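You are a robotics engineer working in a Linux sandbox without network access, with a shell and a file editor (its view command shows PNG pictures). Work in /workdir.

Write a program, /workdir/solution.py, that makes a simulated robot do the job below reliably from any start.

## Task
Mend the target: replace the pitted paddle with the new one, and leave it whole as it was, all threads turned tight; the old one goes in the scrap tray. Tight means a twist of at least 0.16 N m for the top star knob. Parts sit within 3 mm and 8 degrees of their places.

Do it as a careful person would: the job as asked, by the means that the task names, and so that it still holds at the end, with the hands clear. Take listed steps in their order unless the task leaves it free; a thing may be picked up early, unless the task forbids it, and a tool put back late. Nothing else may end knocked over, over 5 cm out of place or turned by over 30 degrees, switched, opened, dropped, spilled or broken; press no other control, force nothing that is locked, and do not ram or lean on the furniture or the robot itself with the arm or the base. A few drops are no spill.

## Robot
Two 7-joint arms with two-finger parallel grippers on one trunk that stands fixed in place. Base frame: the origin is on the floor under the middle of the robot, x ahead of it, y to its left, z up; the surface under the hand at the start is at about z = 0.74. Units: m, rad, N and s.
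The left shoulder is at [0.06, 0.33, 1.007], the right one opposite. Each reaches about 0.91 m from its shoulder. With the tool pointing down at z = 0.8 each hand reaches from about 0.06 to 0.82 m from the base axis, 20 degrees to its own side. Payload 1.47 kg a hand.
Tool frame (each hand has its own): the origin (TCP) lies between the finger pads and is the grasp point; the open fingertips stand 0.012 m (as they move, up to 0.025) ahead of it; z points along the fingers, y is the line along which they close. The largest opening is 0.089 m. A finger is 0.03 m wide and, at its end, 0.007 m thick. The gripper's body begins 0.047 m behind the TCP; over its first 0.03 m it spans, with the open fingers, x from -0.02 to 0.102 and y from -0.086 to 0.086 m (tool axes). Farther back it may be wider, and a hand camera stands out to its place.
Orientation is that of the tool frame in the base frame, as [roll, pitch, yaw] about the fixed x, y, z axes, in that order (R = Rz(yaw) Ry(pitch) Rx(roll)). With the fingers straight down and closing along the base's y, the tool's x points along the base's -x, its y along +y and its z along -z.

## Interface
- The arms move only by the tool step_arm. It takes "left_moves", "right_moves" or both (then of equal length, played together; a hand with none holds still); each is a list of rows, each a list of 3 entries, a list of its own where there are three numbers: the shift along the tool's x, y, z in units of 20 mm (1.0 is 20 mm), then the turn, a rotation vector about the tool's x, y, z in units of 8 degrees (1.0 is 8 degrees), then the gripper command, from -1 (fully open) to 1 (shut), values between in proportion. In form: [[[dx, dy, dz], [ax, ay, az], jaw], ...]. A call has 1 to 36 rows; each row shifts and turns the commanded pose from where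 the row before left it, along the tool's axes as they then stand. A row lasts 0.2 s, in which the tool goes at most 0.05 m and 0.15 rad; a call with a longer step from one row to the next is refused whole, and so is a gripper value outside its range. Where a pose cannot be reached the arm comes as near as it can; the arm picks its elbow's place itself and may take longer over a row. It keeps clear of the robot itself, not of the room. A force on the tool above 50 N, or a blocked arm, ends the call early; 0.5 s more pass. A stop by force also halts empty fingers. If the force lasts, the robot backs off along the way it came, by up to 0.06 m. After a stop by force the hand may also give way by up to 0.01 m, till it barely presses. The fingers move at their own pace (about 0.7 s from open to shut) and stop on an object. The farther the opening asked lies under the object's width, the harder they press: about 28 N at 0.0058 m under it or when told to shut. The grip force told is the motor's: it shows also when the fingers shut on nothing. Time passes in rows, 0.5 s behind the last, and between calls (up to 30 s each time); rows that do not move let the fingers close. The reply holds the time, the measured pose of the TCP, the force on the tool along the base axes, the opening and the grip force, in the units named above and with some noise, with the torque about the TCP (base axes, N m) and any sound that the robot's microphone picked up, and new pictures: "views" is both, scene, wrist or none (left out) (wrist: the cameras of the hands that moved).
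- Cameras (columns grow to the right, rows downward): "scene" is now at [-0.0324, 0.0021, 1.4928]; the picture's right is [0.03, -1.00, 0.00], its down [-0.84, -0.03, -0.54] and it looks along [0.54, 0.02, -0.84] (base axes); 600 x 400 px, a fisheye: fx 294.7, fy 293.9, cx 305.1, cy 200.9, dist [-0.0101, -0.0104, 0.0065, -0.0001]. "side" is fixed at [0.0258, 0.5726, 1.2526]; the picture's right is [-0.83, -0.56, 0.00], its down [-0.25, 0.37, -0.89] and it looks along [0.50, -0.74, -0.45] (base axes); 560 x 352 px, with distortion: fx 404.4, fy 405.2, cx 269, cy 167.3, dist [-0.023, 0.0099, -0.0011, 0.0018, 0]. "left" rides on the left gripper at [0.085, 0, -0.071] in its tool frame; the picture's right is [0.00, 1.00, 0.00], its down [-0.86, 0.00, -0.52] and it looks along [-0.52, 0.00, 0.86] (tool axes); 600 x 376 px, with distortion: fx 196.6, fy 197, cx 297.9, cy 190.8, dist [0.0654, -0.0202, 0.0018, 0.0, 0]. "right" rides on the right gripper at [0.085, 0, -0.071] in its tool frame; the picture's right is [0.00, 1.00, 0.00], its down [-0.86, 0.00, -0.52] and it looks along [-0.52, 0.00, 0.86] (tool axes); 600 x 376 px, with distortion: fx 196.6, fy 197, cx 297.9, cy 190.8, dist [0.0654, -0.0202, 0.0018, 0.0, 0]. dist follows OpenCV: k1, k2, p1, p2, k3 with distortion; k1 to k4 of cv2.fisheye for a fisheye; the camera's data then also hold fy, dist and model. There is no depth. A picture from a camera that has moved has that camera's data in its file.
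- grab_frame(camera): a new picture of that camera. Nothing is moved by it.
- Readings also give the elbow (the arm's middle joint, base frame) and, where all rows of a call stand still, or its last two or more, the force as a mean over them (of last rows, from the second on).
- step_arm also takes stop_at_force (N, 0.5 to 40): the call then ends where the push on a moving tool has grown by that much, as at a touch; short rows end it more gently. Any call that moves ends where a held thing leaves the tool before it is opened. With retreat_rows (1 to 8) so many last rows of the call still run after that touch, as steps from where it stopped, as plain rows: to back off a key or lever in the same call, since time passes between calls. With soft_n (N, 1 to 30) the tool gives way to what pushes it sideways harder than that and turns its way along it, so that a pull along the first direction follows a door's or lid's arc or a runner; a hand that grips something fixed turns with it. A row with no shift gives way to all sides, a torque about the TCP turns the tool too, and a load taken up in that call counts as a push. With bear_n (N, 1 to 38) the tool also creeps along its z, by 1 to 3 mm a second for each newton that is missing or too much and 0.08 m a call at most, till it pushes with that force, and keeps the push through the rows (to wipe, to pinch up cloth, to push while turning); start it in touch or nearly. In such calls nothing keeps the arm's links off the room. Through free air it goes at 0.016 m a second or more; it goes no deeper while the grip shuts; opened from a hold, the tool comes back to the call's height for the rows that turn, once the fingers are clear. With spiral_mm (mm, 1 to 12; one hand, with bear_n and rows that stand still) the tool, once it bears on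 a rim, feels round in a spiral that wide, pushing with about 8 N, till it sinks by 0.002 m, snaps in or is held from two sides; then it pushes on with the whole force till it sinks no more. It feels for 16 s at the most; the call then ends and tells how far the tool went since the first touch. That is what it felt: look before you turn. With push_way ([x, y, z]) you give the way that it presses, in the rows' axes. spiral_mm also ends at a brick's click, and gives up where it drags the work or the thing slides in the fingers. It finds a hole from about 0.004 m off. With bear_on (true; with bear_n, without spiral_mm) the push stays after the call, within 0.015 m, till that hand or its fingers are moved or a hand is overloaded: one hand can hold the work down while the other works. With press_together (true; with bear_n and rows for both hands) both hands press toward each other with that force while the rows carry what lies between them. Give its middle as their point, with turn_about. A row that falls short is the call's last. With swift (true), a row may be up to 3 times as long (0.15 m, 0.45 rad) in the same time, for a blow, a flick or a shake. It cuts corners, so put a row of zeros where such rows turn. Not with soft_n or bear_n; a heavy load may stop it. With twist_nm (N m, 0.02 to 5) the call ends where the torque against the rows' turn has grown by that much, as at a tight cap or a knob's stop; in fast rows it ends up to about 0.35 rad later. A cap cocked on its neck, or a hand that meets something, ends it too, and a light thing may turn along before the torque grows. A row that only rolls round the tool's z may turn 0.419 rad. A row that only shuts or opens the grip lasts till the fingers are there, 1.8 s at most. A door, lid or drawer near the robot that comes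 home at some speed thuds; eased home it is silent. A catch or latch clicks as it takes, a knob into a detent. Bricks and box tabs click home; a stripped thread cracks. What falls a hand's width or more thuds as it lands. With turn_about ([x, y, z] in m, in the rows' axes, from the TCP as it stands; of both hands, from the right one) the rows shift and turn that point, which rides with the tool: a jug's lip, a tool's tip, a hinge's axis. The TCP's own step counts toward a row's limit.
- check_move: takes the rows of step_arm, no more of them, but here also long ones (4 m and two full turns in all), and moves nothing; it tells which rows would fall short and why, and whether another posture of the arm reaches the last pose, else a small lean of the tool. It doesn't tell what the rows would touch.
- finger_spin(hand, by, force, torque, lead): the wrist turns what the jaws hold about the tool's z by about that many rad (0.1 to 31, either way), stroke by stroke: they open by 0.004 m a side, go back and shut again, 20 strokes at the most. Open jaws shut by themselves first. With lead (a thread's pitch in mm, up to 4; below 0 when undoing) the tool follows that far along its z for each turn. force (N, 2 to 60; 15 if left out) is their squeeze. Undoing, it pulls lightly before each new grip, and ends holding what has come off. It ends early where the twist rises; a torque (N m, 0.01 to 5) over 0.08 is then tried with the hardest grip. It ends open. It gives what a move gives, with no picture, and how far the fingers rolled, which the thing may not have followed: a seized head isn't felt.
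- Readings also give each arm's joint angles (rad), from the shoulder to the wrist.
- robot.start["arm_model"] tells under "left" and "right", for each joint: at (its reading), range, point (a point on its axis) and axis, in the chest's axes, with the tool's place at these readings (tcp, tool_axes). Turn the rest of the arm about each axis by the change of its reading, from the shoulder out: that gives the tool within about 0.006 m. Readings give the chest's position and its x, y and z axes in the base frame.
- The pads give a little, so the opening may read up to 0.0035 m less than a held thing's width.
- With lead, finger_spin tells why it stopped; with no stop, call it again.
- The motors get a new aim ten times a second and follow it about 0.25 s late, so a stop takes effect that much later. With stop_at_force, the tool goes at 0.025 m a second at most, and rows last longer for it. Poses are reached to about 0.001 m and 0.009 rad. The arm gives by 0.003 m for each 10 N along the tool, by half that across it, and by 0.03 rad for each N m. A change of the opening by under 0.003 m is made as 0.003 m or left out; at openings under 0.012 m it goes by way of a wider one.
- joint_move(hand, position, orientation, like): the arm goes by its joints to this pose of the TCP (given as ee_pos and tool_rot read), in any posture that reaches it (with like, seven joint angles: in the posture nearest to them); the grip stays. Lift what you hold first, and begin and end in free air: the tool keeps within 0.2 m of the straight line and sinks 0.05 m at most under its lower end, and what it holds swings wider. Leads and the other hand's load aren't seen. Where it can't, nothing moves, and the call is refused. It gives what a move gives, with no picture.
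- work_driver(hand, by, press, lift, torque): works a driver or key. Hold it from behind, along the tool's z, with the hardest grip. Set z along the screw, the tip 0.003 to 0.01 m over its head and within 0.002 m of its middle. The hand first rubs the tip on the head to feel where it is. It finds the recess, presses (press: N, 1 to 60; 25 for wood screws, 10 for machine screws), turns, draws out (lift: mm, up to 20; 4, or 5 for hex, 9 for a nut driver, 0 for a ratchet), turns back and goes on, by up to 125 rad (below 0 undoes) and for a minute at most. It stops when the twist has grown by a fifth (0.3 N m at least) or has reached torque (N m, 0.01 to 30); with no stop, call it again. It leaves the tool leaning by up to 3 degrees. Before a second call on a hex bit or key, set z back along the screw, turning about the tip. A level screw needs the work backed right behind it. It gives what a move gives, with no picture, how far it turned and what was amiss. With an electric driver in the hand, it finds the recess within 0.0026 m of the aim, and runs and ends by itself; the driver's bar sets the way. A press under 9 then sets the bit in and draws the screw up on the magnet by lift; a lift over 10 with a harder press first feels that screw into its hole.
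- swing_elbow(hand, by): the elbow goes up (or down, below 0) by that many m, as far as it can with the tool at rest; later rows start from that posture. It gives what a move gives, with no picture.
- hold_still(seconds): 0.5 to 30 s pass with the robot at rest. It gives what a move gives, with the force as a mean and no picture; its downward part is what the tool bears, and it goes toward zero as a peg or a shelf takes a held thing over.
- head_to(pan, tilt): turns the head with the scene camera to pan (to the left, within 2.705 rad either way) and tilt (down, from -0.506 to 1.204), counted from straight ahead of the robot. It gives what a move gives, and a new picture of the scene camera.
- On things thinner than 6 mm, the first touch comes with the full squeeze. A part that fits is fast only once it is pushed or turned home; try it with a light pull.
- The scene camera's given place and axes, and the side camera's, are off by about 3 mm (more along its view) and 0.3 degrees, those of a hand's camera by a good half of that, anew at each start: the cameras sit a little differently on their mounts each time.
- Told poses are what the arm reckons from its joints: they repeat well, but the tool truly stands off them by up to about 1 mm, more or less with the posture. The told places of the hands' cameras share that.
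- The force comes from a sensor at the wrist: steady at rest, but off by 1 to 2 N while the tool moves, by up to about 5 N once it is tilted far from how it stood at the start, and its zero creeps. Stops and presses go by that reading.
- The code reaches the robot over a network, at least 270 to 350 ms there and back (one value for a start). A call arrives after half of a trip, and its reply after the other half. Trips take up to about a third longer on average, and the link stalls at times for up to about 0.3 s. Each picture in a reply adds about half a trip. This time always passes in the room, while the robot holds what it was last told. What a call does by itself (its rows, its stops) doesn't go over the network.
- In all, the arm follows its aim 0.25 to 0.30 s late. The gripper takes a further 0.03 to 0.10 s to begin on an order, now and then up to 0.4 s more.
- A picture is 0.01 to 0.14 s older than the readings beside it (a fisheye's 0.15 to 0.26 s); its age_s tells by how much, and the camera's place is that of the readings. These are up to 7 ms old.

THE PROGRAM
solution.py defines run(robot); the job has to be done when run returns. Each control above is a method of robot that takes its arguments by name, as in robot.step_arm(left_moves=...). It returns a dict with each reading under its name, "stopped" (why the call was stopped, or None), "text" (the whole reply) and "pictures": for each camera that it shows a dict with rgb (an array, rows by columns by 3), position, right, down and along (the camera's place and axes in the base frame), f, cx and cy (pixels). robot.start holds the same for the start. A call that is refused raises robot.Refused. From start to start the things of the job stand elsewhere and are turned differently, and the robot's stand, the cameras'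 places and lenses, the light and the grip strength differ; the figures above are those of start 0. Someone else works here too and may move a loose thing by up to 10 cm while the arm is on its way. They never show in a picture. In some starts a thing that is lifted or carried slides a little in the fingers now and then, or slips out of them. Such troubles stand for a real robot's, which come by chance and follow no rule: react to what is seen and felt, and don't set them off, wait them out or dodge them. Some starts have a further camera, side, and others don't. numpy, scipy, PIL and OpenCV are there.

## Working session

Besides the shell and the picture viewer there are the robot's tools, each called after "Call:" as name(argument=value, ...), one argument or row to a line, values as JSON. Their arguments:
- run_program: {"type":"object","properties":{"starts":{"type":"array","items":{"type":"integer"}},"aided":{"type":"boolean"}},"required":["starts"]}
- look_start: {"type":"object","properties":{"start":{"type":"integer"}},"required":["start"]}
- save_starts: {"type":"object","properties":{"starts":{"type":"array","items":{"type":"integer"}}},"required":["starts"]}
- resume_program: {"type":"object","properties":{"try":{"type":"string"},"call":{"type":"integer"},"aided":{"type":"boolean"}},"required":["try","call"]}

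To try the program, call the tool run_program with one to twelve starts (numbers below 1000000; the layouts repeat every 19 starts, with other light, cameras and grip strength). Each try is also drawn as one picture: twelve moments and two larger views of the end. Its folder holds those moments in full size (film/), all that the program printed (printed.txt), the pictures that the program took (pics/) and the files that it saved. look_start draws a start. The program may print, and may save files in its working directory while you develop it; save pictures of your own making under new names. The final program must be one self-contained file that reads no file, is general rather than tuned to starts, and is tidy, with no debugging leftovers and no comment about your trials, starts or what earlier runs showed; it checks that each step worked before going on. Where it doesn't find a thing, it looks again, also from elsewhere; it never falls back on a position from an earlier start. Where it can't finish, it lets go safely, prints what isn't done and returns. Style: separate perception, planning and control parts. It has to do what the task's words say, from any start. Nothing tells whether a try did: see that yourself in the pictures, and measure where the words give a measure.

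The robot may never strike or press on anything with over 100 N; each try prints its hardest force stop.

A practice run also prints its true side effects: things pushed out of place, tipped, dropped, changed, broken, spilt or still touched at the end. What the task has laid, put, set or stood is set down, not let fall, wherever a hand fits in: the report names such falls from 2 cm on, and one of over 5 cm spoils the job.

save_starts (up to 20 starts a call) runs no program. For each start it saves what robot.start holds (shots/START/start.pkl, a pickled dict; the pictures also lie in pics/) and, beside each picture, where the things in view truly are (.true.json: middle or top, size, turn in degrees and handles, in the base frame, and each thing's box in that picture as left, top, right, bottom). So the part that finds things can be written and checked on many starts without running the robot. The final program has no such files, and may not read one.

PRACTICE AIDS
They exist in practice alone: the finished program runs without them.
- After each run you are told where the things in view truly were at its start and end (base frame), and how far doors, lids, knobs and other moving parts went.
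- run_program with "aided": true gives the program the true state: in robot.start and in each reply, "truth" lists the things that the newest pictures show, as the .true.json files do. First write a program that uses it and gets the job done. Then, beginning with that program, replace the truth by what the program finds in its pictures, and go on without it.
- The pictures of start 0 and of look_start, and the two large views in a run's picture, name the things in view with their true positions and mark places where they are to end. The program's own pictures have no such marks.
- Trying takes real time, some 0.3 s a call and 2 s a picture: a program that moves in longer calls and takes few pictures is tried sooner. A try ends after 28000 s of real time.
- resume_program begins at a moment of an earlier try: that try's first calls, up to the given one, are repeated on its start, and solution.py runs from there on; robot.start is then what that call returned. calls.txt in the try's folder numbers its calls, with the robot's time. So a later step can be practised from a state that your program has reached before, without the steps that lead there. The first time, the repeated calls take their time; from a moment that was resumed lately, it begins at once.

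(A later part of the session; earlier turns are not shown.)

View /workdir/pics/m.png

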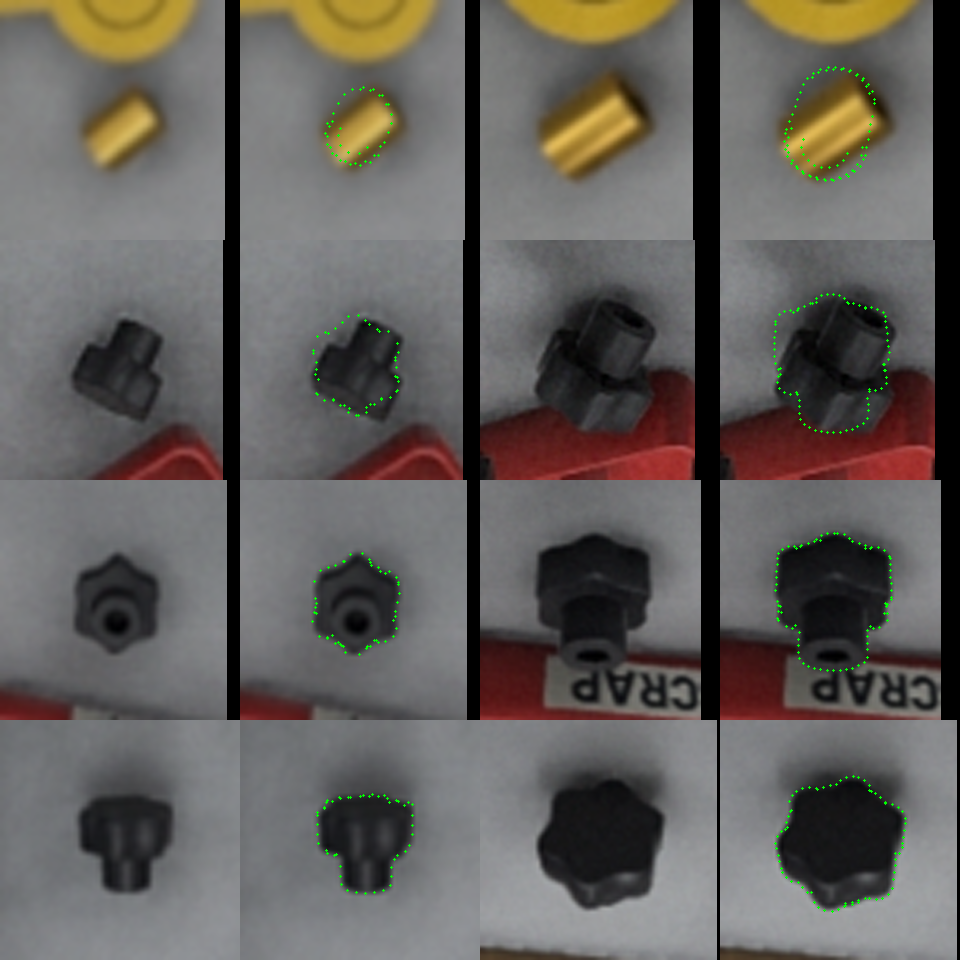

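```bash
cd /workdir && ls && wc -l src/*.py && cat build.sh && cat src/10_geometry.py src/20_models.py
```

```text
__pycache__
build.sh
dev
dump.py
pics
runs
shots
solution.py
src
src_v1
start0
  202 src/10_geometry.py
  121 src/20_models.py
  135 src/30_views.py
  129 src/35_fit.py
  106 src/40_search.py
  183 src/45_scene.py
  217 src/50_planning.py
  144 src/60_control.py
  562 src/70_job.py
 1799 total
#!/bin/sh
cd /workdir; cat src/*.py > solution.py; [ "$1" = dev ] && cat dev/shim.py >> solution.py
[ -n "$2" ] && echo "_RESUME = ('$2', $3)" >> solution.py
[ -n "$EXTRA" ] && cat "$EXTRA" >> solution.py
python3 -m py_compile solution.py; wc -l solution.py
import functools
import itertools

import cv2
import numpy as np
from scipy import ndimage
from scipy.spatial import KDTree
from scipy.spatial.transform import Rotation

# ============================================================================
# Geometry: poses are 4 x 4 matrices, lengths are metres, angles are degrees
# ============================================================================

X, Y, Z = np.eye(3)


def shift(x=0.0, y=0.0, z=0.0):
    pose = np.eye(4)
    pose[:3, 3] = x, y, z
    return pose


def turn(axis, degrees=1.0):
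    pose = np.eye(4)
    pose[:3, :3] = Rotation.from_rotvec(np.radians(degrees) * np.asarray(axis, float)).as_matrix()
    return pose


def twist(values):
    """A small motion, given as three shifts and a rotation vector."""
    return shift(*values[:3]) @ turn(values[3:])


def untwist(pose):
    return np.r_[pose[:3, 3], Rotation.from_matrix(pose[:3, :3]).as_rotvec(degrees=True)]


def inv(pose):
    return np.linalg.inv(pose)


def carry(pose, points):
    return np.asarray(points, float) @ pose[:3, :3].T + pose[:3, 3]


def unit(vectors):
    return vectors / np.maximum(np.linalg.norm(vectors, axis=-1, keepdims=True), 1e-12)


def wrap(degrees):
    return (degrees + 180.0) % 360.0 - 180.0


def heading(pose):
    """The compass direction of a pose's x axis."""
    return np.degrees(np.arctan2(pose[1, 0], pose[0, 0]))


def tilt(pose):
    """The angle between a pose's z axis and the vertical."""
    return np.degrees(np.arccos(np.clip(pose[2, 2], -1.0, 1.0)))


def level(x, y, z, yaw=0.0):
    return shift(x, y, z) @ turn(Z, yaw)


def spun(pose, degrees):
    """A pose turned on the spot about the vertical."""
    return level(*pose[:3, 3], degrees) @ shift(*-pose[:3, 3]) @ pose


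def gap(a, b):
    """Distance and angle between two poses."""
    step = untwist(inv(a) @ b)
    return np.linalg.norm(step[:3]), np.linalg.norm(step[3:])


def blend(a, b, share):
    pose = a @ turn(untwist(inv(a) @ b)[3:], share)
    pose[:3, 3] = a[:3, 3] + share * (b[:3, 3] - a[:3, 3])
    return pose


class Prism:
    """A convex polygon drawn out along z, of one material (its tint)."""

    FACES = 34

    def __init__(self, polygon, low, high, tint, place=np.eye(4)):
        count = len(polygon)
        below = np.c_[polygon, np.full(count, low)]
        above = np.c_[polygon, np.full(count, high)]
        sides = unit(np.cross(np.roll(below, -1, 0) - below, Z))
        normals = np.vstack([sides, Z, -Z]) @ place[:3, :3].T
        below, above = carry(place, below), carry(place, above)
        offsets = np.sum(normals * np.vstack([below, above[0], below[0]]), 1)
        spare = self.FACES - count - 2
        self.normals = np.vstack([normals, np.tile(normals[0], (spare, 1))])
        self.offsets = np.r_[offsets, np.full(spare, offsets[0])]
        side = np.arange(count)
        self.starts = np.vstack([above, below, below])
        self.ends = np.vstack([np.roll(above, -1, 0), np.roll(below, -1, 0), above])
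        self.between = np.c_[np.tile(side, 3), np.r_[np.full(count, count), np.full(count, count + 1), np.roll(side, 1)]]
        self.corners = np.vstack([below, above])
        self.middle = self.corners.mean(0)
        self.tint = tint

    def skin(self, spacing):
        """Points spread over the prism's surface."""
        def run(start, end):
            return np.linspace(start, end, 2 + int(np.linalg.norm(end - start, axis=-1).max() / spacing)).reshape(-1, 3)

        rims = [np.vstack([run(a, b) for a, b in zip(ring, np.roll(ring, -1, 0))]) for ring in np.split(self.corners, 2)]
        points = np.vstack([run(*rims)] + [run(rim, rim.mean(0)) for rim in rims])
        return points[np.unique(np.round(points / spacing * 1.5), axis=0, return_index=True)[1]]


def box(xs, ys, zs, tint, place=np.eye(4)):
    (x0, x1), (y0, y1) = sorted(xs), sorted(ys)
    return Prism(np.array([[x0, y0], [x1, y0], [x1, y1], [x0, y1]]), *zs, tint, place)


def cylinder(radius, low, high, tint, place=np.eye(4)):
    angles = np.linspace(0, 2 * np.pi, Prism.FACES - 2, endpoint=False)
    return Prism(1.003 * radius * np.c_[np.cos(angles), np.sin(angles)], low, high, tint, place)


class Shape:
    """A rigid thing made of prisms."""

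    def __init__(self, prisms):
        self.prisms = prisms
        self.normals = np.array([p.normals for p in prisms])
        self.offsets = np.array([p.offsets for p in prisms])
        self.corners = np.vstack([p.corners for p in prisms])
        self.tints = np.array([p.tint for p in prisms])
        self.middle = (self.corners.min(0) + self.corners.max(0)) / 2
        self.radius = np.linalg.norm(self.corners - self.middle, axis=1).max()

    def cast(self, eye, rays):
        """For each ray from the eye: how far it goes to the shape, and the tint that it meets."""
        slope = (rays @ self.normals.reshape(-1, 3).T).reshape(len(rays), *self.offsets.shape)
        slope[np.abs(slope) < 1e-9] = 1e-9
        reach = (self.offsets - self.normals @ eye) / slope
        enter = np.where(slope < 0, reach, -np.inf).max(2)
        leave = np.where(slope > 0, reach, np.inf).min(2)
        enter[(enter > leave) | (enter < 0)] = np.inf
        return enter.min(1), np.where(np.isfinite(enter.min(1)), self.tints[enter.argmin(1)], "")

    def distance(self, points):
        """How far points lie outside the shape, at the least."""
        return np.min([(points @ p.normals.T - p.offsets).max(1) for p in self.prisms], 0)

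    def outline(self, eye, spacing):
        """Points on the outlines of the prisms as the eye sees them, with outward directions and tints."""
        points, outward, tints = [], [], []
        for prism in self.prisms:
            facing = (prism.normals @ eye > prism.offsets)[prism.between]
            rim = facing[:, 0] != facing[:, 1]
            if not rim.any():
                continue
            start, run = prism.starts[rim], prism.ends[rim] - prism.starts[rim]
            sight = start + run / 2 - eye
            across = np.cross(run, unit(sight))
            length = np.linalg.norm(across, axis=1) / np.linalg.norm(sight, axis=1)
            total = np.cumsum(length)
            at = np.arange(spacing / 2, total[-1], spacing)
            edge = np.searchsorted(total, at)
            spots = start[edge] + run[edge] * (1 - (total[edge] - at) / length[edge])[:, None]
            across = unit(across[edge])
            points.append(spots)
            outward.append(across * np.sign(np.sum(across * (spots - prism.middle), 1))[:, None])
            tints += [prism.tint] * len(at)
        return np.vstack(points), np.vstack(outward), np.array(tints, dtype=self.tints.dtype)


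class Body:
    """A shape at a pose in the base frame."""

    def __init__(self, shape, pose):
        self.shape, self.pose = shape, pose

    @property
    def place(self):
        return self.pose[:3, 3]

    @property
    def middle(self):
        return carry(self.pose, self.shape.middle)

    @property
    def peak(self):
        corners = carry(self.pose, self.shape.corners)
        return corners[corners[:, 2].argmax()]

    def distance(self, points):
        result = np.linalg.norm(points - self.middle, axis=1) - self.shape.radius
        near = result < 0.05
        if near.any():
            result[near] = self.shape.distance(carry(inv(self.pose), points[near]))
        return result


# ============================================================================
# Models: the sizes of the things and of the hand
# ============================================================================

TABLE = 0.74
HUB_RADIUS, HUB_HALF, BORE_RADIUS = 0.010, 0.013, 0.005
DISC_AT, DISC_RADIUS, PLATE_HALF, ARM_HALF = 0.068, 0.0222, 0.0015, 0.006
SLEEVE_RADIUS, SLEEVE_HALF, CHAMFER = 0.009, 0.011, 0.0009
KNOB_RADIUS, KNOB_HALF, BOSS_RADIUS = 0.0168, 0.014, 0.009
POST_TOP, THREAD_PITCH, THREAD_LEAD_IN, THREAD_TURNS = 0.172, 0.00125, 0.004, 6.0
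TRAY_HALF, TRAY_LIP, TRAY_RIM, TRAY_FLOOR = (0.075, 0.090), 0.004, 0.030, 0.004

OPEN, PALM = 0.0888, 0.047
DOWN = turn(Y, 180)


def both(size):
    return -size, size


def tube(radius, half, tint):
    return [cylinder(radius, *both(half - CHAMFER), tint), cylinder(radius - CHAMFER, *both(half), tint),
            cylinder(BORE_RADIUS, *both(half + 0.00005), "bore")]


class Kind:
    """A sort of thing: its shape, the coloured mark to look for, the ways it can lie, and the turn that repeats it.

    A part that goes on the post has its origin in the middle of its bore, which runs along z. It is 2 * half long
    and girth wide where it is gripped."""

    def __init__(self, prisms, mark, rests, period=360, half=0.0, girth=0.0, reversible=False):
        self.shape, self.mark = Shape(prisms), Shape(mark)
        self.rests = [shift(z=TABLE) @ rest for rest in rests]
        self.period, self.half, self.girth, self.reversible = period, half, girth, reversible


def paddle_kind(tint):
    blade = [box((HUB_RADIUS - 0.001, DISC_AT - DISC_RADIUS + 0.002), both(PLATE_HALF), both(ARM_HALF), tint),
             cylinder(DISC_RADIUS, *both(PLATE_HALF), tint, shift(DISC_AT) @ turn(X, 90))]
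    rests = shift(z=0.014) @ turn(Y, -7), shift(z=HUB_RADIUS) @ turn(Y, 3) @ turn(X, 90)
    return Kind(tube(HUB_RADIUS, HUB_HALF, "steel") + blade, blade,
                [shift(z=raised) @ rest for raised in (0, 0.012) for rest in rests], 360, HUB_HALF, 2 * HUB_RADIUS, True)


def sleeve_kind():
    prisms = tube(SLEEVE_RADIUS, SLEEVE_HALF, "brass")
    rests = shift(z=SLEEVE_HALF), shift(z=SLEEVE_RADIUS) @ turn(Y, 90)
    return Kind(prisms, prisms[:1], rests, 180, SLEEVE_HALF, 2 * SLEEVE_RADIUS, True)


def knob_kind():
    top = KNOB_HALF - 0.0012
    prisms = [cylinder(BOSS_RADIUS, -KNOB_HALF, 0, "black"), cylinder(0.0142, 0, top, "black")]
    prisms += [cylinder(0.005, 0, top, "black", turn(Z, 30 + 60 * i) @ shift(KNOB_RADIUS - 0.005)) for i in range(6)]
    rests = shift(z=KNOB_HALF), shift(z=KNOB_HALF) @ turn(Y, 180), shift(z=0.016) @ turn(Y, 90)
    return Kind(prisms, prisms, rests, 360, KNOB_HALF, 2 * KNOB_RADIUS)


def stand_kind():
    base = box(both(0.075), both(0.060), (0, 0.010), "black")
    return Kind([base, cylinder(0.009, 0.010, 0.036, "black"), cylinder(0.004, 0.036, POST_TOP, "steel")],
                [base], [np.eye(4)])


def block_kind():
    plate = box(both(0.055), both(0.105), (0, 0.014), "wood")
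    pegs = [cylinder(radius, 0.014, top, "wood", shift(-0.035, y))
            for y in (-0.075, 0.0, 0.075) for radius, top in ((0.009, 0.025), (0.0045, 0.050))]
    return Kind([plate] + pegs, [plate], [np.eye(4)], 180)


def tray_kind():
    x, y = TRAY_HALF
    prisms = [box(both(x), both(y), (0, TRAY_FLOOR), "red")]
    for side, (inner, outer, low) in itertools.product((-1, 1), ((0.002, 0, 0), (0.001, TRAY_LIP, TRAY_RIM - 0.003))):
        prisms.append(box((side * (x - inner), side * (x + outer)), both(y), (low, TRAY_RIM), "red"))
        prisms.append(box(both(x), (side * (y - inner), side * (y + outer)), (low, TRAY_RIM), "red"))
    return Kind(prisms, [box(both(x + TRAY_LIP), both(y + TRAY_LIP), (0, TRAY_RIM), "red")], [np.eye(4)], 180)


KINDS = {"stand": stand_kind(), "block": block_kind(), "tray": tray_kind(), "knob": knob_kind(),
         "white paddle": paddle_kind("white"), "yellow paddle": paddle_kind("yellow"),
         "pitted paddle": paddle_kind("orange"), "new paddle": paddle_kind("orange"),
         "lower sleeve": sleeve_kind(), "upper sleeve": sleeve_kind()}

# Where each part sits on the stand, from the bottom up.
SEATS = {"white paddle": shift(z=0.049), "lower sleeve": shift(z=0.073), "pitted paddle": level(0, 0, 0.097, 180),
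         "upper sleeve": shift(z=0.121), "yellow paddle": shift(z=0.145), "knob": shift(z=0.174)}
AS_FOUND = tuple(SEATS)
AS_MENDED = tuple(name.replace("pitted", "new") for name in SEATS)
SEATS["new paddle"] = SEATS["pitted paddle"]


def is_paddle(name):
    return name.endswith("paddle")


def tip_reach(width):
    """How far the fingertips stand ahead of the tool's origin; they swing on a parallel linkage."""
    return np.sqrt(0.055 ** 2 - (width / 2 - 0.009) ** 2) - 0.0297


@functools.lru_cache(maxsize=None)
def hand_shape(width):
    """The two fingers, then the palm, the wrist and the camera's bracket, drawn out backwards."""
    tip, half = tip_reach(width), width / 2
    finger = np.array([[half, tip], [half, tip - 0.075], [half + 0.042, tip - 0.075], [half + 0.007, tip]])
    upright = turn(Z, 90) @ turn(X, 90)
    return Shape([Prism(finger, *both(0.015), "hand", turn(Z, side) @ upright) for side in (0, 180)] + [
        box(both(0.021), both(half + 0.042), (-0.2, -PALM), "hand"),
        cylinder(0.045, -0.2, -0.077, "hand"),
        box((0.03, 0.103), both(0.035), (-0.2, -PALM), "hand")])


@functools.lru_cache(maxsize=None)
def hand_skin(width):
    prisms = hand_shape(width).prisms
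    return np.vstack([p.skin(0.004) for p in prisms[:2]] + [p.skin(0.012) for p in prisms[2:]])
```

```bash
cd /workdir && cat src/30_views.py src/35_fit.py src/40_search.py
```

```text
# ============================================================================
# Perception: pictures and their colours
# ============================================================================

# Hue, its tolerance, and the least saturation of each coloured material.
HUES = {"red": (0.5, 5, 0.40), "orange": (17, 5, 0.42), "wood": (31.5, 4, 0.25),
        "brass": (46, 11, 0.30), "yellow": (46.5, 4, 0.45)}


def ramp(values, zero, one):
    return np.clip((values - zero) / (one - zero), 0.0, 1.0)


def sample(image, pixels):
    """Bilinear samples of an image at an array of pixels."""
    flat = np.asarray(pixels, np.float32).reshape(-1, 2)
    count = len(flat)
    flat = np.vstack([flat, np.zeros((-count % 1024 or 1024, 2), np.float32)]).reshape(-1, 1024, 2)
    values = cv2.remap(image, flat, None, cv2.INTER_LINEAR)
    return values.reshape(-1, *image.shape[2:])[:count].reshape(*pixels.shape[:-1], *image.shape[2:])


def without_cast(rgb):
    """The picture balanced so that its commonest light colour is grey."""
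    colours = rgb[::4, ::4].reshape(-1, 3)
    logs = np.log(colours[(colours.mean(1) > 50) & (colours.max(1) < 250)] + 4.0)
    chroma, cast = logs - logs.mean(1, keepdims=True), np.zeros(3)
    for width in (0.15, 0.1, 0.06, 0.04):
        weights = np.exp(-0.5 * np.sum((chroma - cast) ** 2, 1) / width ** 2) + 1e-12
        cast = weights @ chroma / weights.sum()
    return (rgb / np.exp(cast)).astype(np.float32)


def first_hit(bodies, eye, points):
    """Range and tint of what the eye meets first on its way through each point."""
    ranges, tints = np.full(len(points), np.inf), np.full(len(points), "", dtype="U8")
    for body in bodies:
        back = inv(body.pose)
        origin = carry(back, eye)
        rays = unit(carry(back, points) - origin)
        near = np.linalg.norm(np.cross(rays, body.shape.middle - origin), axis=1) < body.shape.radius
        if near.any():
            reach, tint = body.shape.cast(origin, rays[near])
            closer = reach < ranges[near]
            index = np.flatnonzero(near)[closer]
            ranges[index], tints[index] = reach[closer], tint[closer]
    return ranges, tints


def camera_pose(picture):
    pose = shift(*picture["position"])
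    axes = np.column_stack([picture[key] for key in ("right", "down", "along")])
    pose[:3, :3] = Rotation.from_matrix(axes).as_matrix()
    return pose


class View:
    """One picture from a hand's camera; mount is how the camera truly sits against its told place."""

    def __init__(self, picture, mount, hand):
        self.rgb = without_cast(np.asarray(picture["rgb"], np.float32))
        self.told = camera_pose(picture)
        self.pose = self.told @ mount
        self.focal = np.array([picture["f"], picture.get("fy", picture["f"])])
        self.centre = np.array([picture["cx"], picture["cy"]])
        self.dist = np.r_[np.asarray(picture.get("dist", []), float), np.zeros(5)]
        self.hands, self.likenesses = [hand], {}
        self.rgb *= 128 / self.table_brightness()
        self.smooth = cv2.GaussianBlur(np.dstack([self.rgb, 400 * (self.rgb.mean(2) / 255) ** 2]), (0, 0), 0.6)

    @property
    def eye(self):
        return self.pose[:3, 3]

    def stretch(self, r):
        """How much the lens scales a ray that runs r off its axis for each unit along it."""
        k = self.dist
        return 1 + r * r * (k[0] + r * r * (k[1] + r * r * k[4]))

    def project(self, points):
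        """Pixels of points in the base frame; points that the camera cannot see land far outside."""
        local = carry(inv(self.pose), points)
        depth = np.maximum(local[..., 2], 1e-6)
        x, y = local[..., 0] / depth, local[..., 1] / depth
        r = np.clip(np.hypot(x, y), 1e-9, 100)
        scale, (p, q) = self.stretch(r), self.dist[2:4]
        u = x * scale + 2 * p * x * y + q * (r * r + 2 * x * x)
        v = y * scale + 2 * q * x * y + p * (r * r + 2 * y * y)
        return np.where((r < 1.75)[..., None], np.stack([u, v], -1) * self.focal + self.centre, -1000.0)

    def inside(self, pixels, margin=2):
        rows, columns = self.rgb.shape[:2]
        return np.all((pixels > margin) & (pixels < np.array([columns, rows]) - 1 - margin), -1)

    def table_brightness(self):
        pixels = self.project(np.mgrid[0.25:0.65:0.01, -0.5:0.3:0.01, TABLE:TABLE:1j].reshape(3, -1).T)
        colours = sample(self.rgb, pixels[self.inside(pixels)])
        grey = colours.mean(1)[np.ptp(colours, axis=1) < 0.15 * colours.mean(1)]
        if len(grey) < 30:
            grey = self.rgb.mean(2)
        return np.median(grey[grey > 0.6 * np.percentile(grey, 80)])

    def likeness(self, tint):
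        """For each pixel, from 0 to 1, how much it looks like that material."""
        if tint not in self.likenesses:
            self.likenesses[tint] = self.classify(tint)
        return self.likenesses[tint]

    def classify(self, tint):
        rgb = self.smooth[..., :3]
        red, green, blue = np.moveaxis(rgb, 2, 0)
        value = rgb.max(2) / 128
        saturation = np.ptp(rgb, axis=2) / (rgb.max(2) + 8)
        if tint == "black":
            return ramp(value, 0.68, 0.55) * ramp(saturation, 0.3, 0.2)
        if tint == "table":
            steepness = ndimage.gaussian_gradient_magnitude(value, 1.0)
            return (ramp(value, 0.55, 0.65) * ramp(value, 1.55, 1.4) * ramp(saturation, 0.17, 0.11)
                    * ramp(steepness, 0.03, 0.018))
        hue, tolerance, least = HUES[tint]
        off = np.abs(np.degrees(np.arctan2(3 ** 0.5 * (green - blue), 2 * red - green - blue)) - hue)
        return ramp(off, 1.6 * tolerance, tolerance) * ramp(saturation, 0.6 * least, least)

    def clear_of(self, bodies):
        """1 where the picture shows neither the hand nor one of the bodies, else 0."""
        rows, columns = self.rgb.shape[:2]
        flat = (np.mgrid[1:rows:3, 1:columns:3][::-1].transpose(1, 2, 0) - self.centre) / self.focal
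        radii = np.linspace(1e-6, 1.75, 100)
        seen = np.linalg.norm(flat, axis=2, keepdims=True) + 1e-9
        rays = np.dstack([flat / seen * np.interp(seen, radii * self.stretch(radii), radii), np.ones_like(seen)])
        ranges, _ = first_hit(self.hands + list(bodies), self.eye, carry(self.pose, rays.reshape(-1, 3)))
        clear = np.isinf(ranges).reshape(seen.shape[:2]).astype(np.float32)
        return cv2.erode(cv2.resize(clear, (columns, rows), interpolation=cv2.INTER_NEAREST), np.ones((7, 7)))


# ============================================================================
# Perception: shapes fitted to the edges in the pictures
# ============================================================================

# For each tint, the mix of red, green, blue and linear brightness in which it stands out from what is around it.
CONTRAST = {"orange": (1, -1, 0, 0), "red": (1, -1, 0, 0), "yellow": (0.3, 0.7, -1, 0), "brass": (0.7, 0.3, -1, 0),
            "wood": (1, 0, -1, 0), "black": (0, 0, 0, -1), "bore": (0, 0, 0, -1),
            "steel": (0.33, 0.34, 0.33, 0), "white": (0.33, 0.34, 0.33, 0)}
AGAINST = {(tint, "red"): (0, 1, -1, 0) for tint in ("orange", "yellow", "brass")}
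EITHER_WAY = ("steel", "white")
NUDGES = np.array([1e-4] * 3 + [0.02] * 3)


class Edges:
    """The visible outline of one body in one view, and where the picture shows it."""

    def __init__(self, view, body, others, span):
        eye, pixel = view.eye, 1.0 / view.focal[0]
        local, outward, tint = body.shape.outline(carry(inv(body.pose), eye), 2.0 * pixel)
        points, outward = carry(body.pose, local), outward @ body.pose[:3, :3].T
        distance = np.linalg.norm(points - eye, axis=1)
        step = outward * (distance * pixel)[:, None]
        keep = view.inside(view.project(points), span + 2)
        tint, points, distance, step = (a[keep] for a in (tint, points, distance, step))
        bodies = [body] + others + view.hands
        _, inner = first_hit(bodies, eye, points - 0.3 * step)
        behind, outer = first_hit(bodies, eye, points + 1.2 * step)
        front, _ = first_hit(bodies, eye, points)
        keep = (inner == tint) & (outer != tint) & (behind > distance - 0.004) & (front > distance - 0.004)
        keep &= (tint != "black") | (outer != "hand")
        self.points, self.tint, step = points[keep], tint[keep], step[keep]
        self.mix = np.array([AGAINST.get(pair, CONTRAST[pair[0]]) for pair in zip(self.tint, outer[keep])])
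        pixels = view.project(self.points)
        along = view.project(self.points + np.cross(step, unit(self.points - eye))) - pixels
        self.normal = unit(along[:, ::-1] * (1, -1))
        self.normal *= np.sign(np.sum(self.normal * (view.project(self.points + step) - pixels), 1))[:, None]
        self.view, self.pixels, self.span = view, pixels, span
        self.offset, self.strength = self.search() if len(pixels) else (np.zeros(0), np.zeros(0))

    def search(self):
        """The nearest clear edge along each normal, and how strong it is."""
        at = np.arange(-np.ceil(self.span) - 1.0, np.ceil(self.span) + 1.01, 0.5)
        line = self.pixels[:, None] + at[:, None] * self.normal[:, None]
        side = (self.normal[:, ::-1] * (1, -1))[:, None]
        colours = sum(sample(self.view.smooth, line + k * side) for k in (-0.8, 0.0, 0.8)) / 3
        profile = np.einsum("nkc,nc->nk", colours, self.mix)
        slope, at = profile[:, :-2] - profile[:, 2:], at[2:-2]
        slope = np.where(np.isin(self.tint, EITHER_WAY)[:, None], np.abs(slope), slope)
        left, middle, right = slope[:, :-2], slope[:, 1:-1], slope[:, 2:]
        peaks = np.where((middle >= left) & (middle > right), middle, 0.0)
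        best = np.argmax(peaks * np.exp(-0.5 * (at / (0.7 * self.span)) ** 2), 1)
        rows = np.arange(len(best))
        a, b, c = left[rows, best], middle[rows, best], right[rows, best]
        fine = np.clip(0.25 * (a - c) / np.minimum(a - 2 * b + c, -1e-6), -0.25, 0.25)
        return at[best] + fine, np.maximum(peaks[rows, best], 0.0)

    @property
    def trust(self):
        return np.where(np.isin(self.tint, EITHER_WAY), 0.25, 1.0)

    @property
    def weight(self):
        clear = self.strength ** 2 / (self.strength ** 2 + 6.0 ** 2)
        return self.trust * clear / (1 + (self.offset / max(0.35 * self.span, 0.5)) ** 2)

    def slopes(self, frame):
        """How the outline's pixels move along their normals as the body moves along and about a frame's axes."""
        moved = [carry(frame @ twist(nudge) @ inv(frame), self.points) for nudge in np.diag(NUDGES)]
        return np.sum((self.view.project(np.array(moved)) - self.pixels) * self.normal, 2).T / NUDGES


class Guess(Body):
    """A body whose pose is uncertain by so many millimetres and degrees, along and about the given axes."""

    def __init__(self, shape, pose, spread, axes=np.eye(4)):
        super().__init__(shape, pose)
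        self.first, self.frame = pose, axes.copy()
        self.frame[:3, 3] = pose[:3, 3]
        self.spread = np.array(spread, float) * [1e-3, 1e-3, 1e-3, 1, 1, 1]
        self.moved = np.zeros(6)

    def move(self, step):
        self.moved += step
        self.pose = self.frame @ twist(self.moved) @ inv(self.frame) @ self.first


def fit(views, guesses, others=(), spans=(6, 4, 3, 2, 1.5, 1.5), mount=None):
    """Moves the guesses till their outlines lie on the views' edges.

    With mount, a guess of the camera's place on its hand, the views' cameras are moved along with it."""
    unknowns = list(guesses) + ([mount] if mount else [])
    stiffness = np.concatenate([guess.spread for guess in unknowns]) ** -2.0
    for span in spans:
        matrix, pull = np.diag(stiffness), -stiffness * np.concatenate([guess.moved for guess in unknowns])
        for view in views:
            for index, guess in enumerate(guesses):
                edges = Edges(view, guess, [g for g in guesses if g is not guess] + list(others), span)
                slopes = np.zeros((len(edges.offset), len(stiffness)))
                slopes[:, 6 * index:6 * index + 6] = edges.slopes(shift(*guess.place - guess.frame[:3, 3]) @ guess.frame)
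                if mount:
                    slopes[:, -6:] = -edges.slopes(view.pose)
                matrix += slopes.T @ (slopes * edges.weight[:, None])
                pull += slopes.T @ (edges.offset * edges.weight)
        for guess, step in zip(unknowns, np.linalg.solve(matrix, pull).reshape(-1, 6)):
            guess.move(step)
        for view in views if mount else ():
            view.pose = view.told @ mount.pose


def agreement(views, body, others=()):
    """The share of a body's visible outline that lies on clear edges in the views, and how long that outline is."""
    edges = [Edges(view, body, list(others), 2.5) for view in views]
    matched = sum(e.trust @ (ramp(e.strength, 1.5, 4.0) * ramp(np.abs(e.offset), 1.8, 0.9)) for e in edges)
    length = sum(e.trust.sum() for e in edges)
    return matched / max(length, 8.0), length


def colour_match(views, body, mark, others):
    """How much of a body's coloured mark, where it is in sight, has its colour in the views."""
    tint, shades = mark.tints[0], []
    points = carry(body.pose, np.vstack([p.middle + 0.7 * (p.skin(mark.radius / 6) - p.middle) for p in mark.prisms]))
    for view in views:
        pixels = view.project(points)
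        own, seen = first_hit([body], view.eye, points)
        front, _ = first_hit(list(others) + view.hands, view.eye, points)
        shades += sample(view.likeness(tint), pixels[view.inside(pixels) & (seen == tint) & (own < front)]).tolist()
    return np.mean(shades) if shades else 0.0


# ============================================================================
# Perception: the search for things on the table
# ============================================================================

WORK_AREA = (0.12, 0.86), (-0.72, 0.40)


class Plan:
    """A grid over a part of the table, onto which the views are projected."""

    def __init__(self, views, known, area=WORK_AREA, cell=0.003):
        self.views, self.cell = views, cell
        self.clear = [view.clear_of(known) for view in views]
        self.corner = np.array([area[0][0], area[1][0]])
        self.grid = np.dstack(np.meshgrid(*(np.arange(*span, cell) for span in area), indexing="ij"))

    def at(self, height):
        return np.dstack([self.grid, np.full(self.grid.shape[:2], height)])

    def layers(self, tint, heights):
        """For each height, how well all the views that see a cell agree that it is of that tint."""
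        images = [np.dstack([view.likeness(tint), clear]) for view, clear in zip(self.views, self.clear)]
        result = {}
        for height in heights:
            points = self.at(height)
            total, count = 0.0, 0.0
            for view, image in zip(self.views, images):
                likeness, clear = np.moveaxis(sample(image, view.project(points)), 2, 0)
                total, count = total + clear * np.log(0.08 + 0.92 * likeness), count + clear
            needed = min(len(self.views), 2) - 0.5
            result[height] = np.where(count > needed, np.exp(total / np.maximum(count, 0.5)), 0.08).astype(np.float32)
        return result

    def cells(self, points):
        cells = np.round((np.asarray(points)[..., :2] - self.corner) / self.cell).astype(int)
        return tuple(np.moveaxis(np.clip(cells, 0, np.array(self.grid.shape[:2]) - 1), -1, 0))

    def search(self, marks, rests, period, count):
        """The likeliest poses, best first, of a thing that lies in one of its rests; marks are its coloured parts."""
        probes = [[probe for mark in marks for probe in self.probes(mark, rest)] for rest in rests]
        border = int(max(np.abs(point[:2]).max() for each in probes for _, point, _ in each) * 1.5 / self.cell) + 1
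        layers = {}
        for tint in {tint for tint, _, _ in probes[0]}:
            heights = {point[2] for each in probes for other, point, _ in each if other == tint}
            layers[tint] = {h: np.pad(layer, border, "edge") for h, layer in self.layers(tint, heights).items()}
        rows, columns = self.grid.shape[:2]
        found = []
        for rest, each in zip(rests, probes):
            for yaw in np.arange(0, period, 10):
                score, spin = np.zeros((rows, columns), np.float32), turn(Z, yaw)[:2, :2]
                for tint, point, weight in each:
                    i, j = np.round(spin @ point[:2] / self.cell).astype(int) + border
                    score += weight * layers[tint][point[2]][i:i + rows, j:j + columns]
                for _ in range(2):
                    i, j = np.unravel_index(score.argmax(), score.shape)
                    found.append((score[i, j] / len(marks), level(*self.grid[i, j], 0, yaw) @ rest))
                    score[max(i - border, 0):i + border, max(j - border, 0):j + border] = 0
        poses = []
        for score, pose in sorted(found, key=lambda entry: -entry[0]):
            gaps = np.array([gap(pose, other) for other in poses]).reshape(-1, 2)
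            crowded = np.sum(gaps[:, 0] < border * self.cell) >= count - 2
            if score > 0.1 and len(poses) < count and not crowded and not np.all(gaps < (0.02, 25), 1).any():
                poses.append(pose)
        return poses

    @staticmethod
    def probes(mark, rest):
        """Tint, place and weight of points within a mark, which count for it, and beside it, which count against."""
        spacing = mark.shape.radius / 8
        within = np.vstack([p.middle + 0.9 * (p.skin(spacing) - p.middle) for p in mark.shape.prisms])
        within = carry(rest @ mark.pose, within)
        ring = (0.004 + 0.9 * spacing) * np.array([turn(Z, a)[:3, 0] for a in range(0, 360, 45)])
        beside = (within[:, None] + ring).reshape(-1, 3)
        apart, _ = KDTree(within[:, :2]).query(beside[:, :2])
        beside = beside[apart > 0.85 * np.linalg.norm(ring[0])]
        probes = []
        for points, weight in ((within, 1.0), (beside, -0.7)):
            points = points[np.random.default_rng(0).permutation(len(points))[:max(50, int(1200 * mark.shape.radius))]]
            points[:, 2] = np.round(points[:, 2] / 0.005) * 0.005
            probes += [(mark.shape.tints[0], point, weight / len(points)) for point in points]
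        return probes


class Clutter(Plan):
    """The low things without a model that stand round a place: where no view shows the table behind."""

    HEIGHT, shape = 0.02, None

    def __init__(self, views, known, middle):
        super().__init__(views, known, [(value - 0.1, value + 0.1) for value in middle[:2]], 0.001)
        images = [np.dstack([view.likeness("table") * clear, clear]) for view, clear in zip(views, self.clear)]
        covered = True
        for share in (0.1, 0.75):
            points = self.at(TABLE + share * self.HEIGHT)
            seen = np.max([sample(image, view.project(points)) for view, image in zip(views, images)], 0)
            covered &= (seen[..., 0] < 0.3) & (seen[..., 1] > 0.5)
        covered = ndimage.binary_opening(covered, iterations=3)
        covered = ndimage.binary_fill_holes(ndimage.binary_closing(covered, np.ones((9, 9))))
        self.room = (ndimage.distance_transform_edt(~covered) - ndimage.distance_transform_edt(covered)) * self.cell
        if not covered.any():
            self.room[:] = 0.1

    def distance(self, points):
        return np.maximum(self.room[self.cells(points)], points[:, 2] - TABLE - self.HEIGHT)
```

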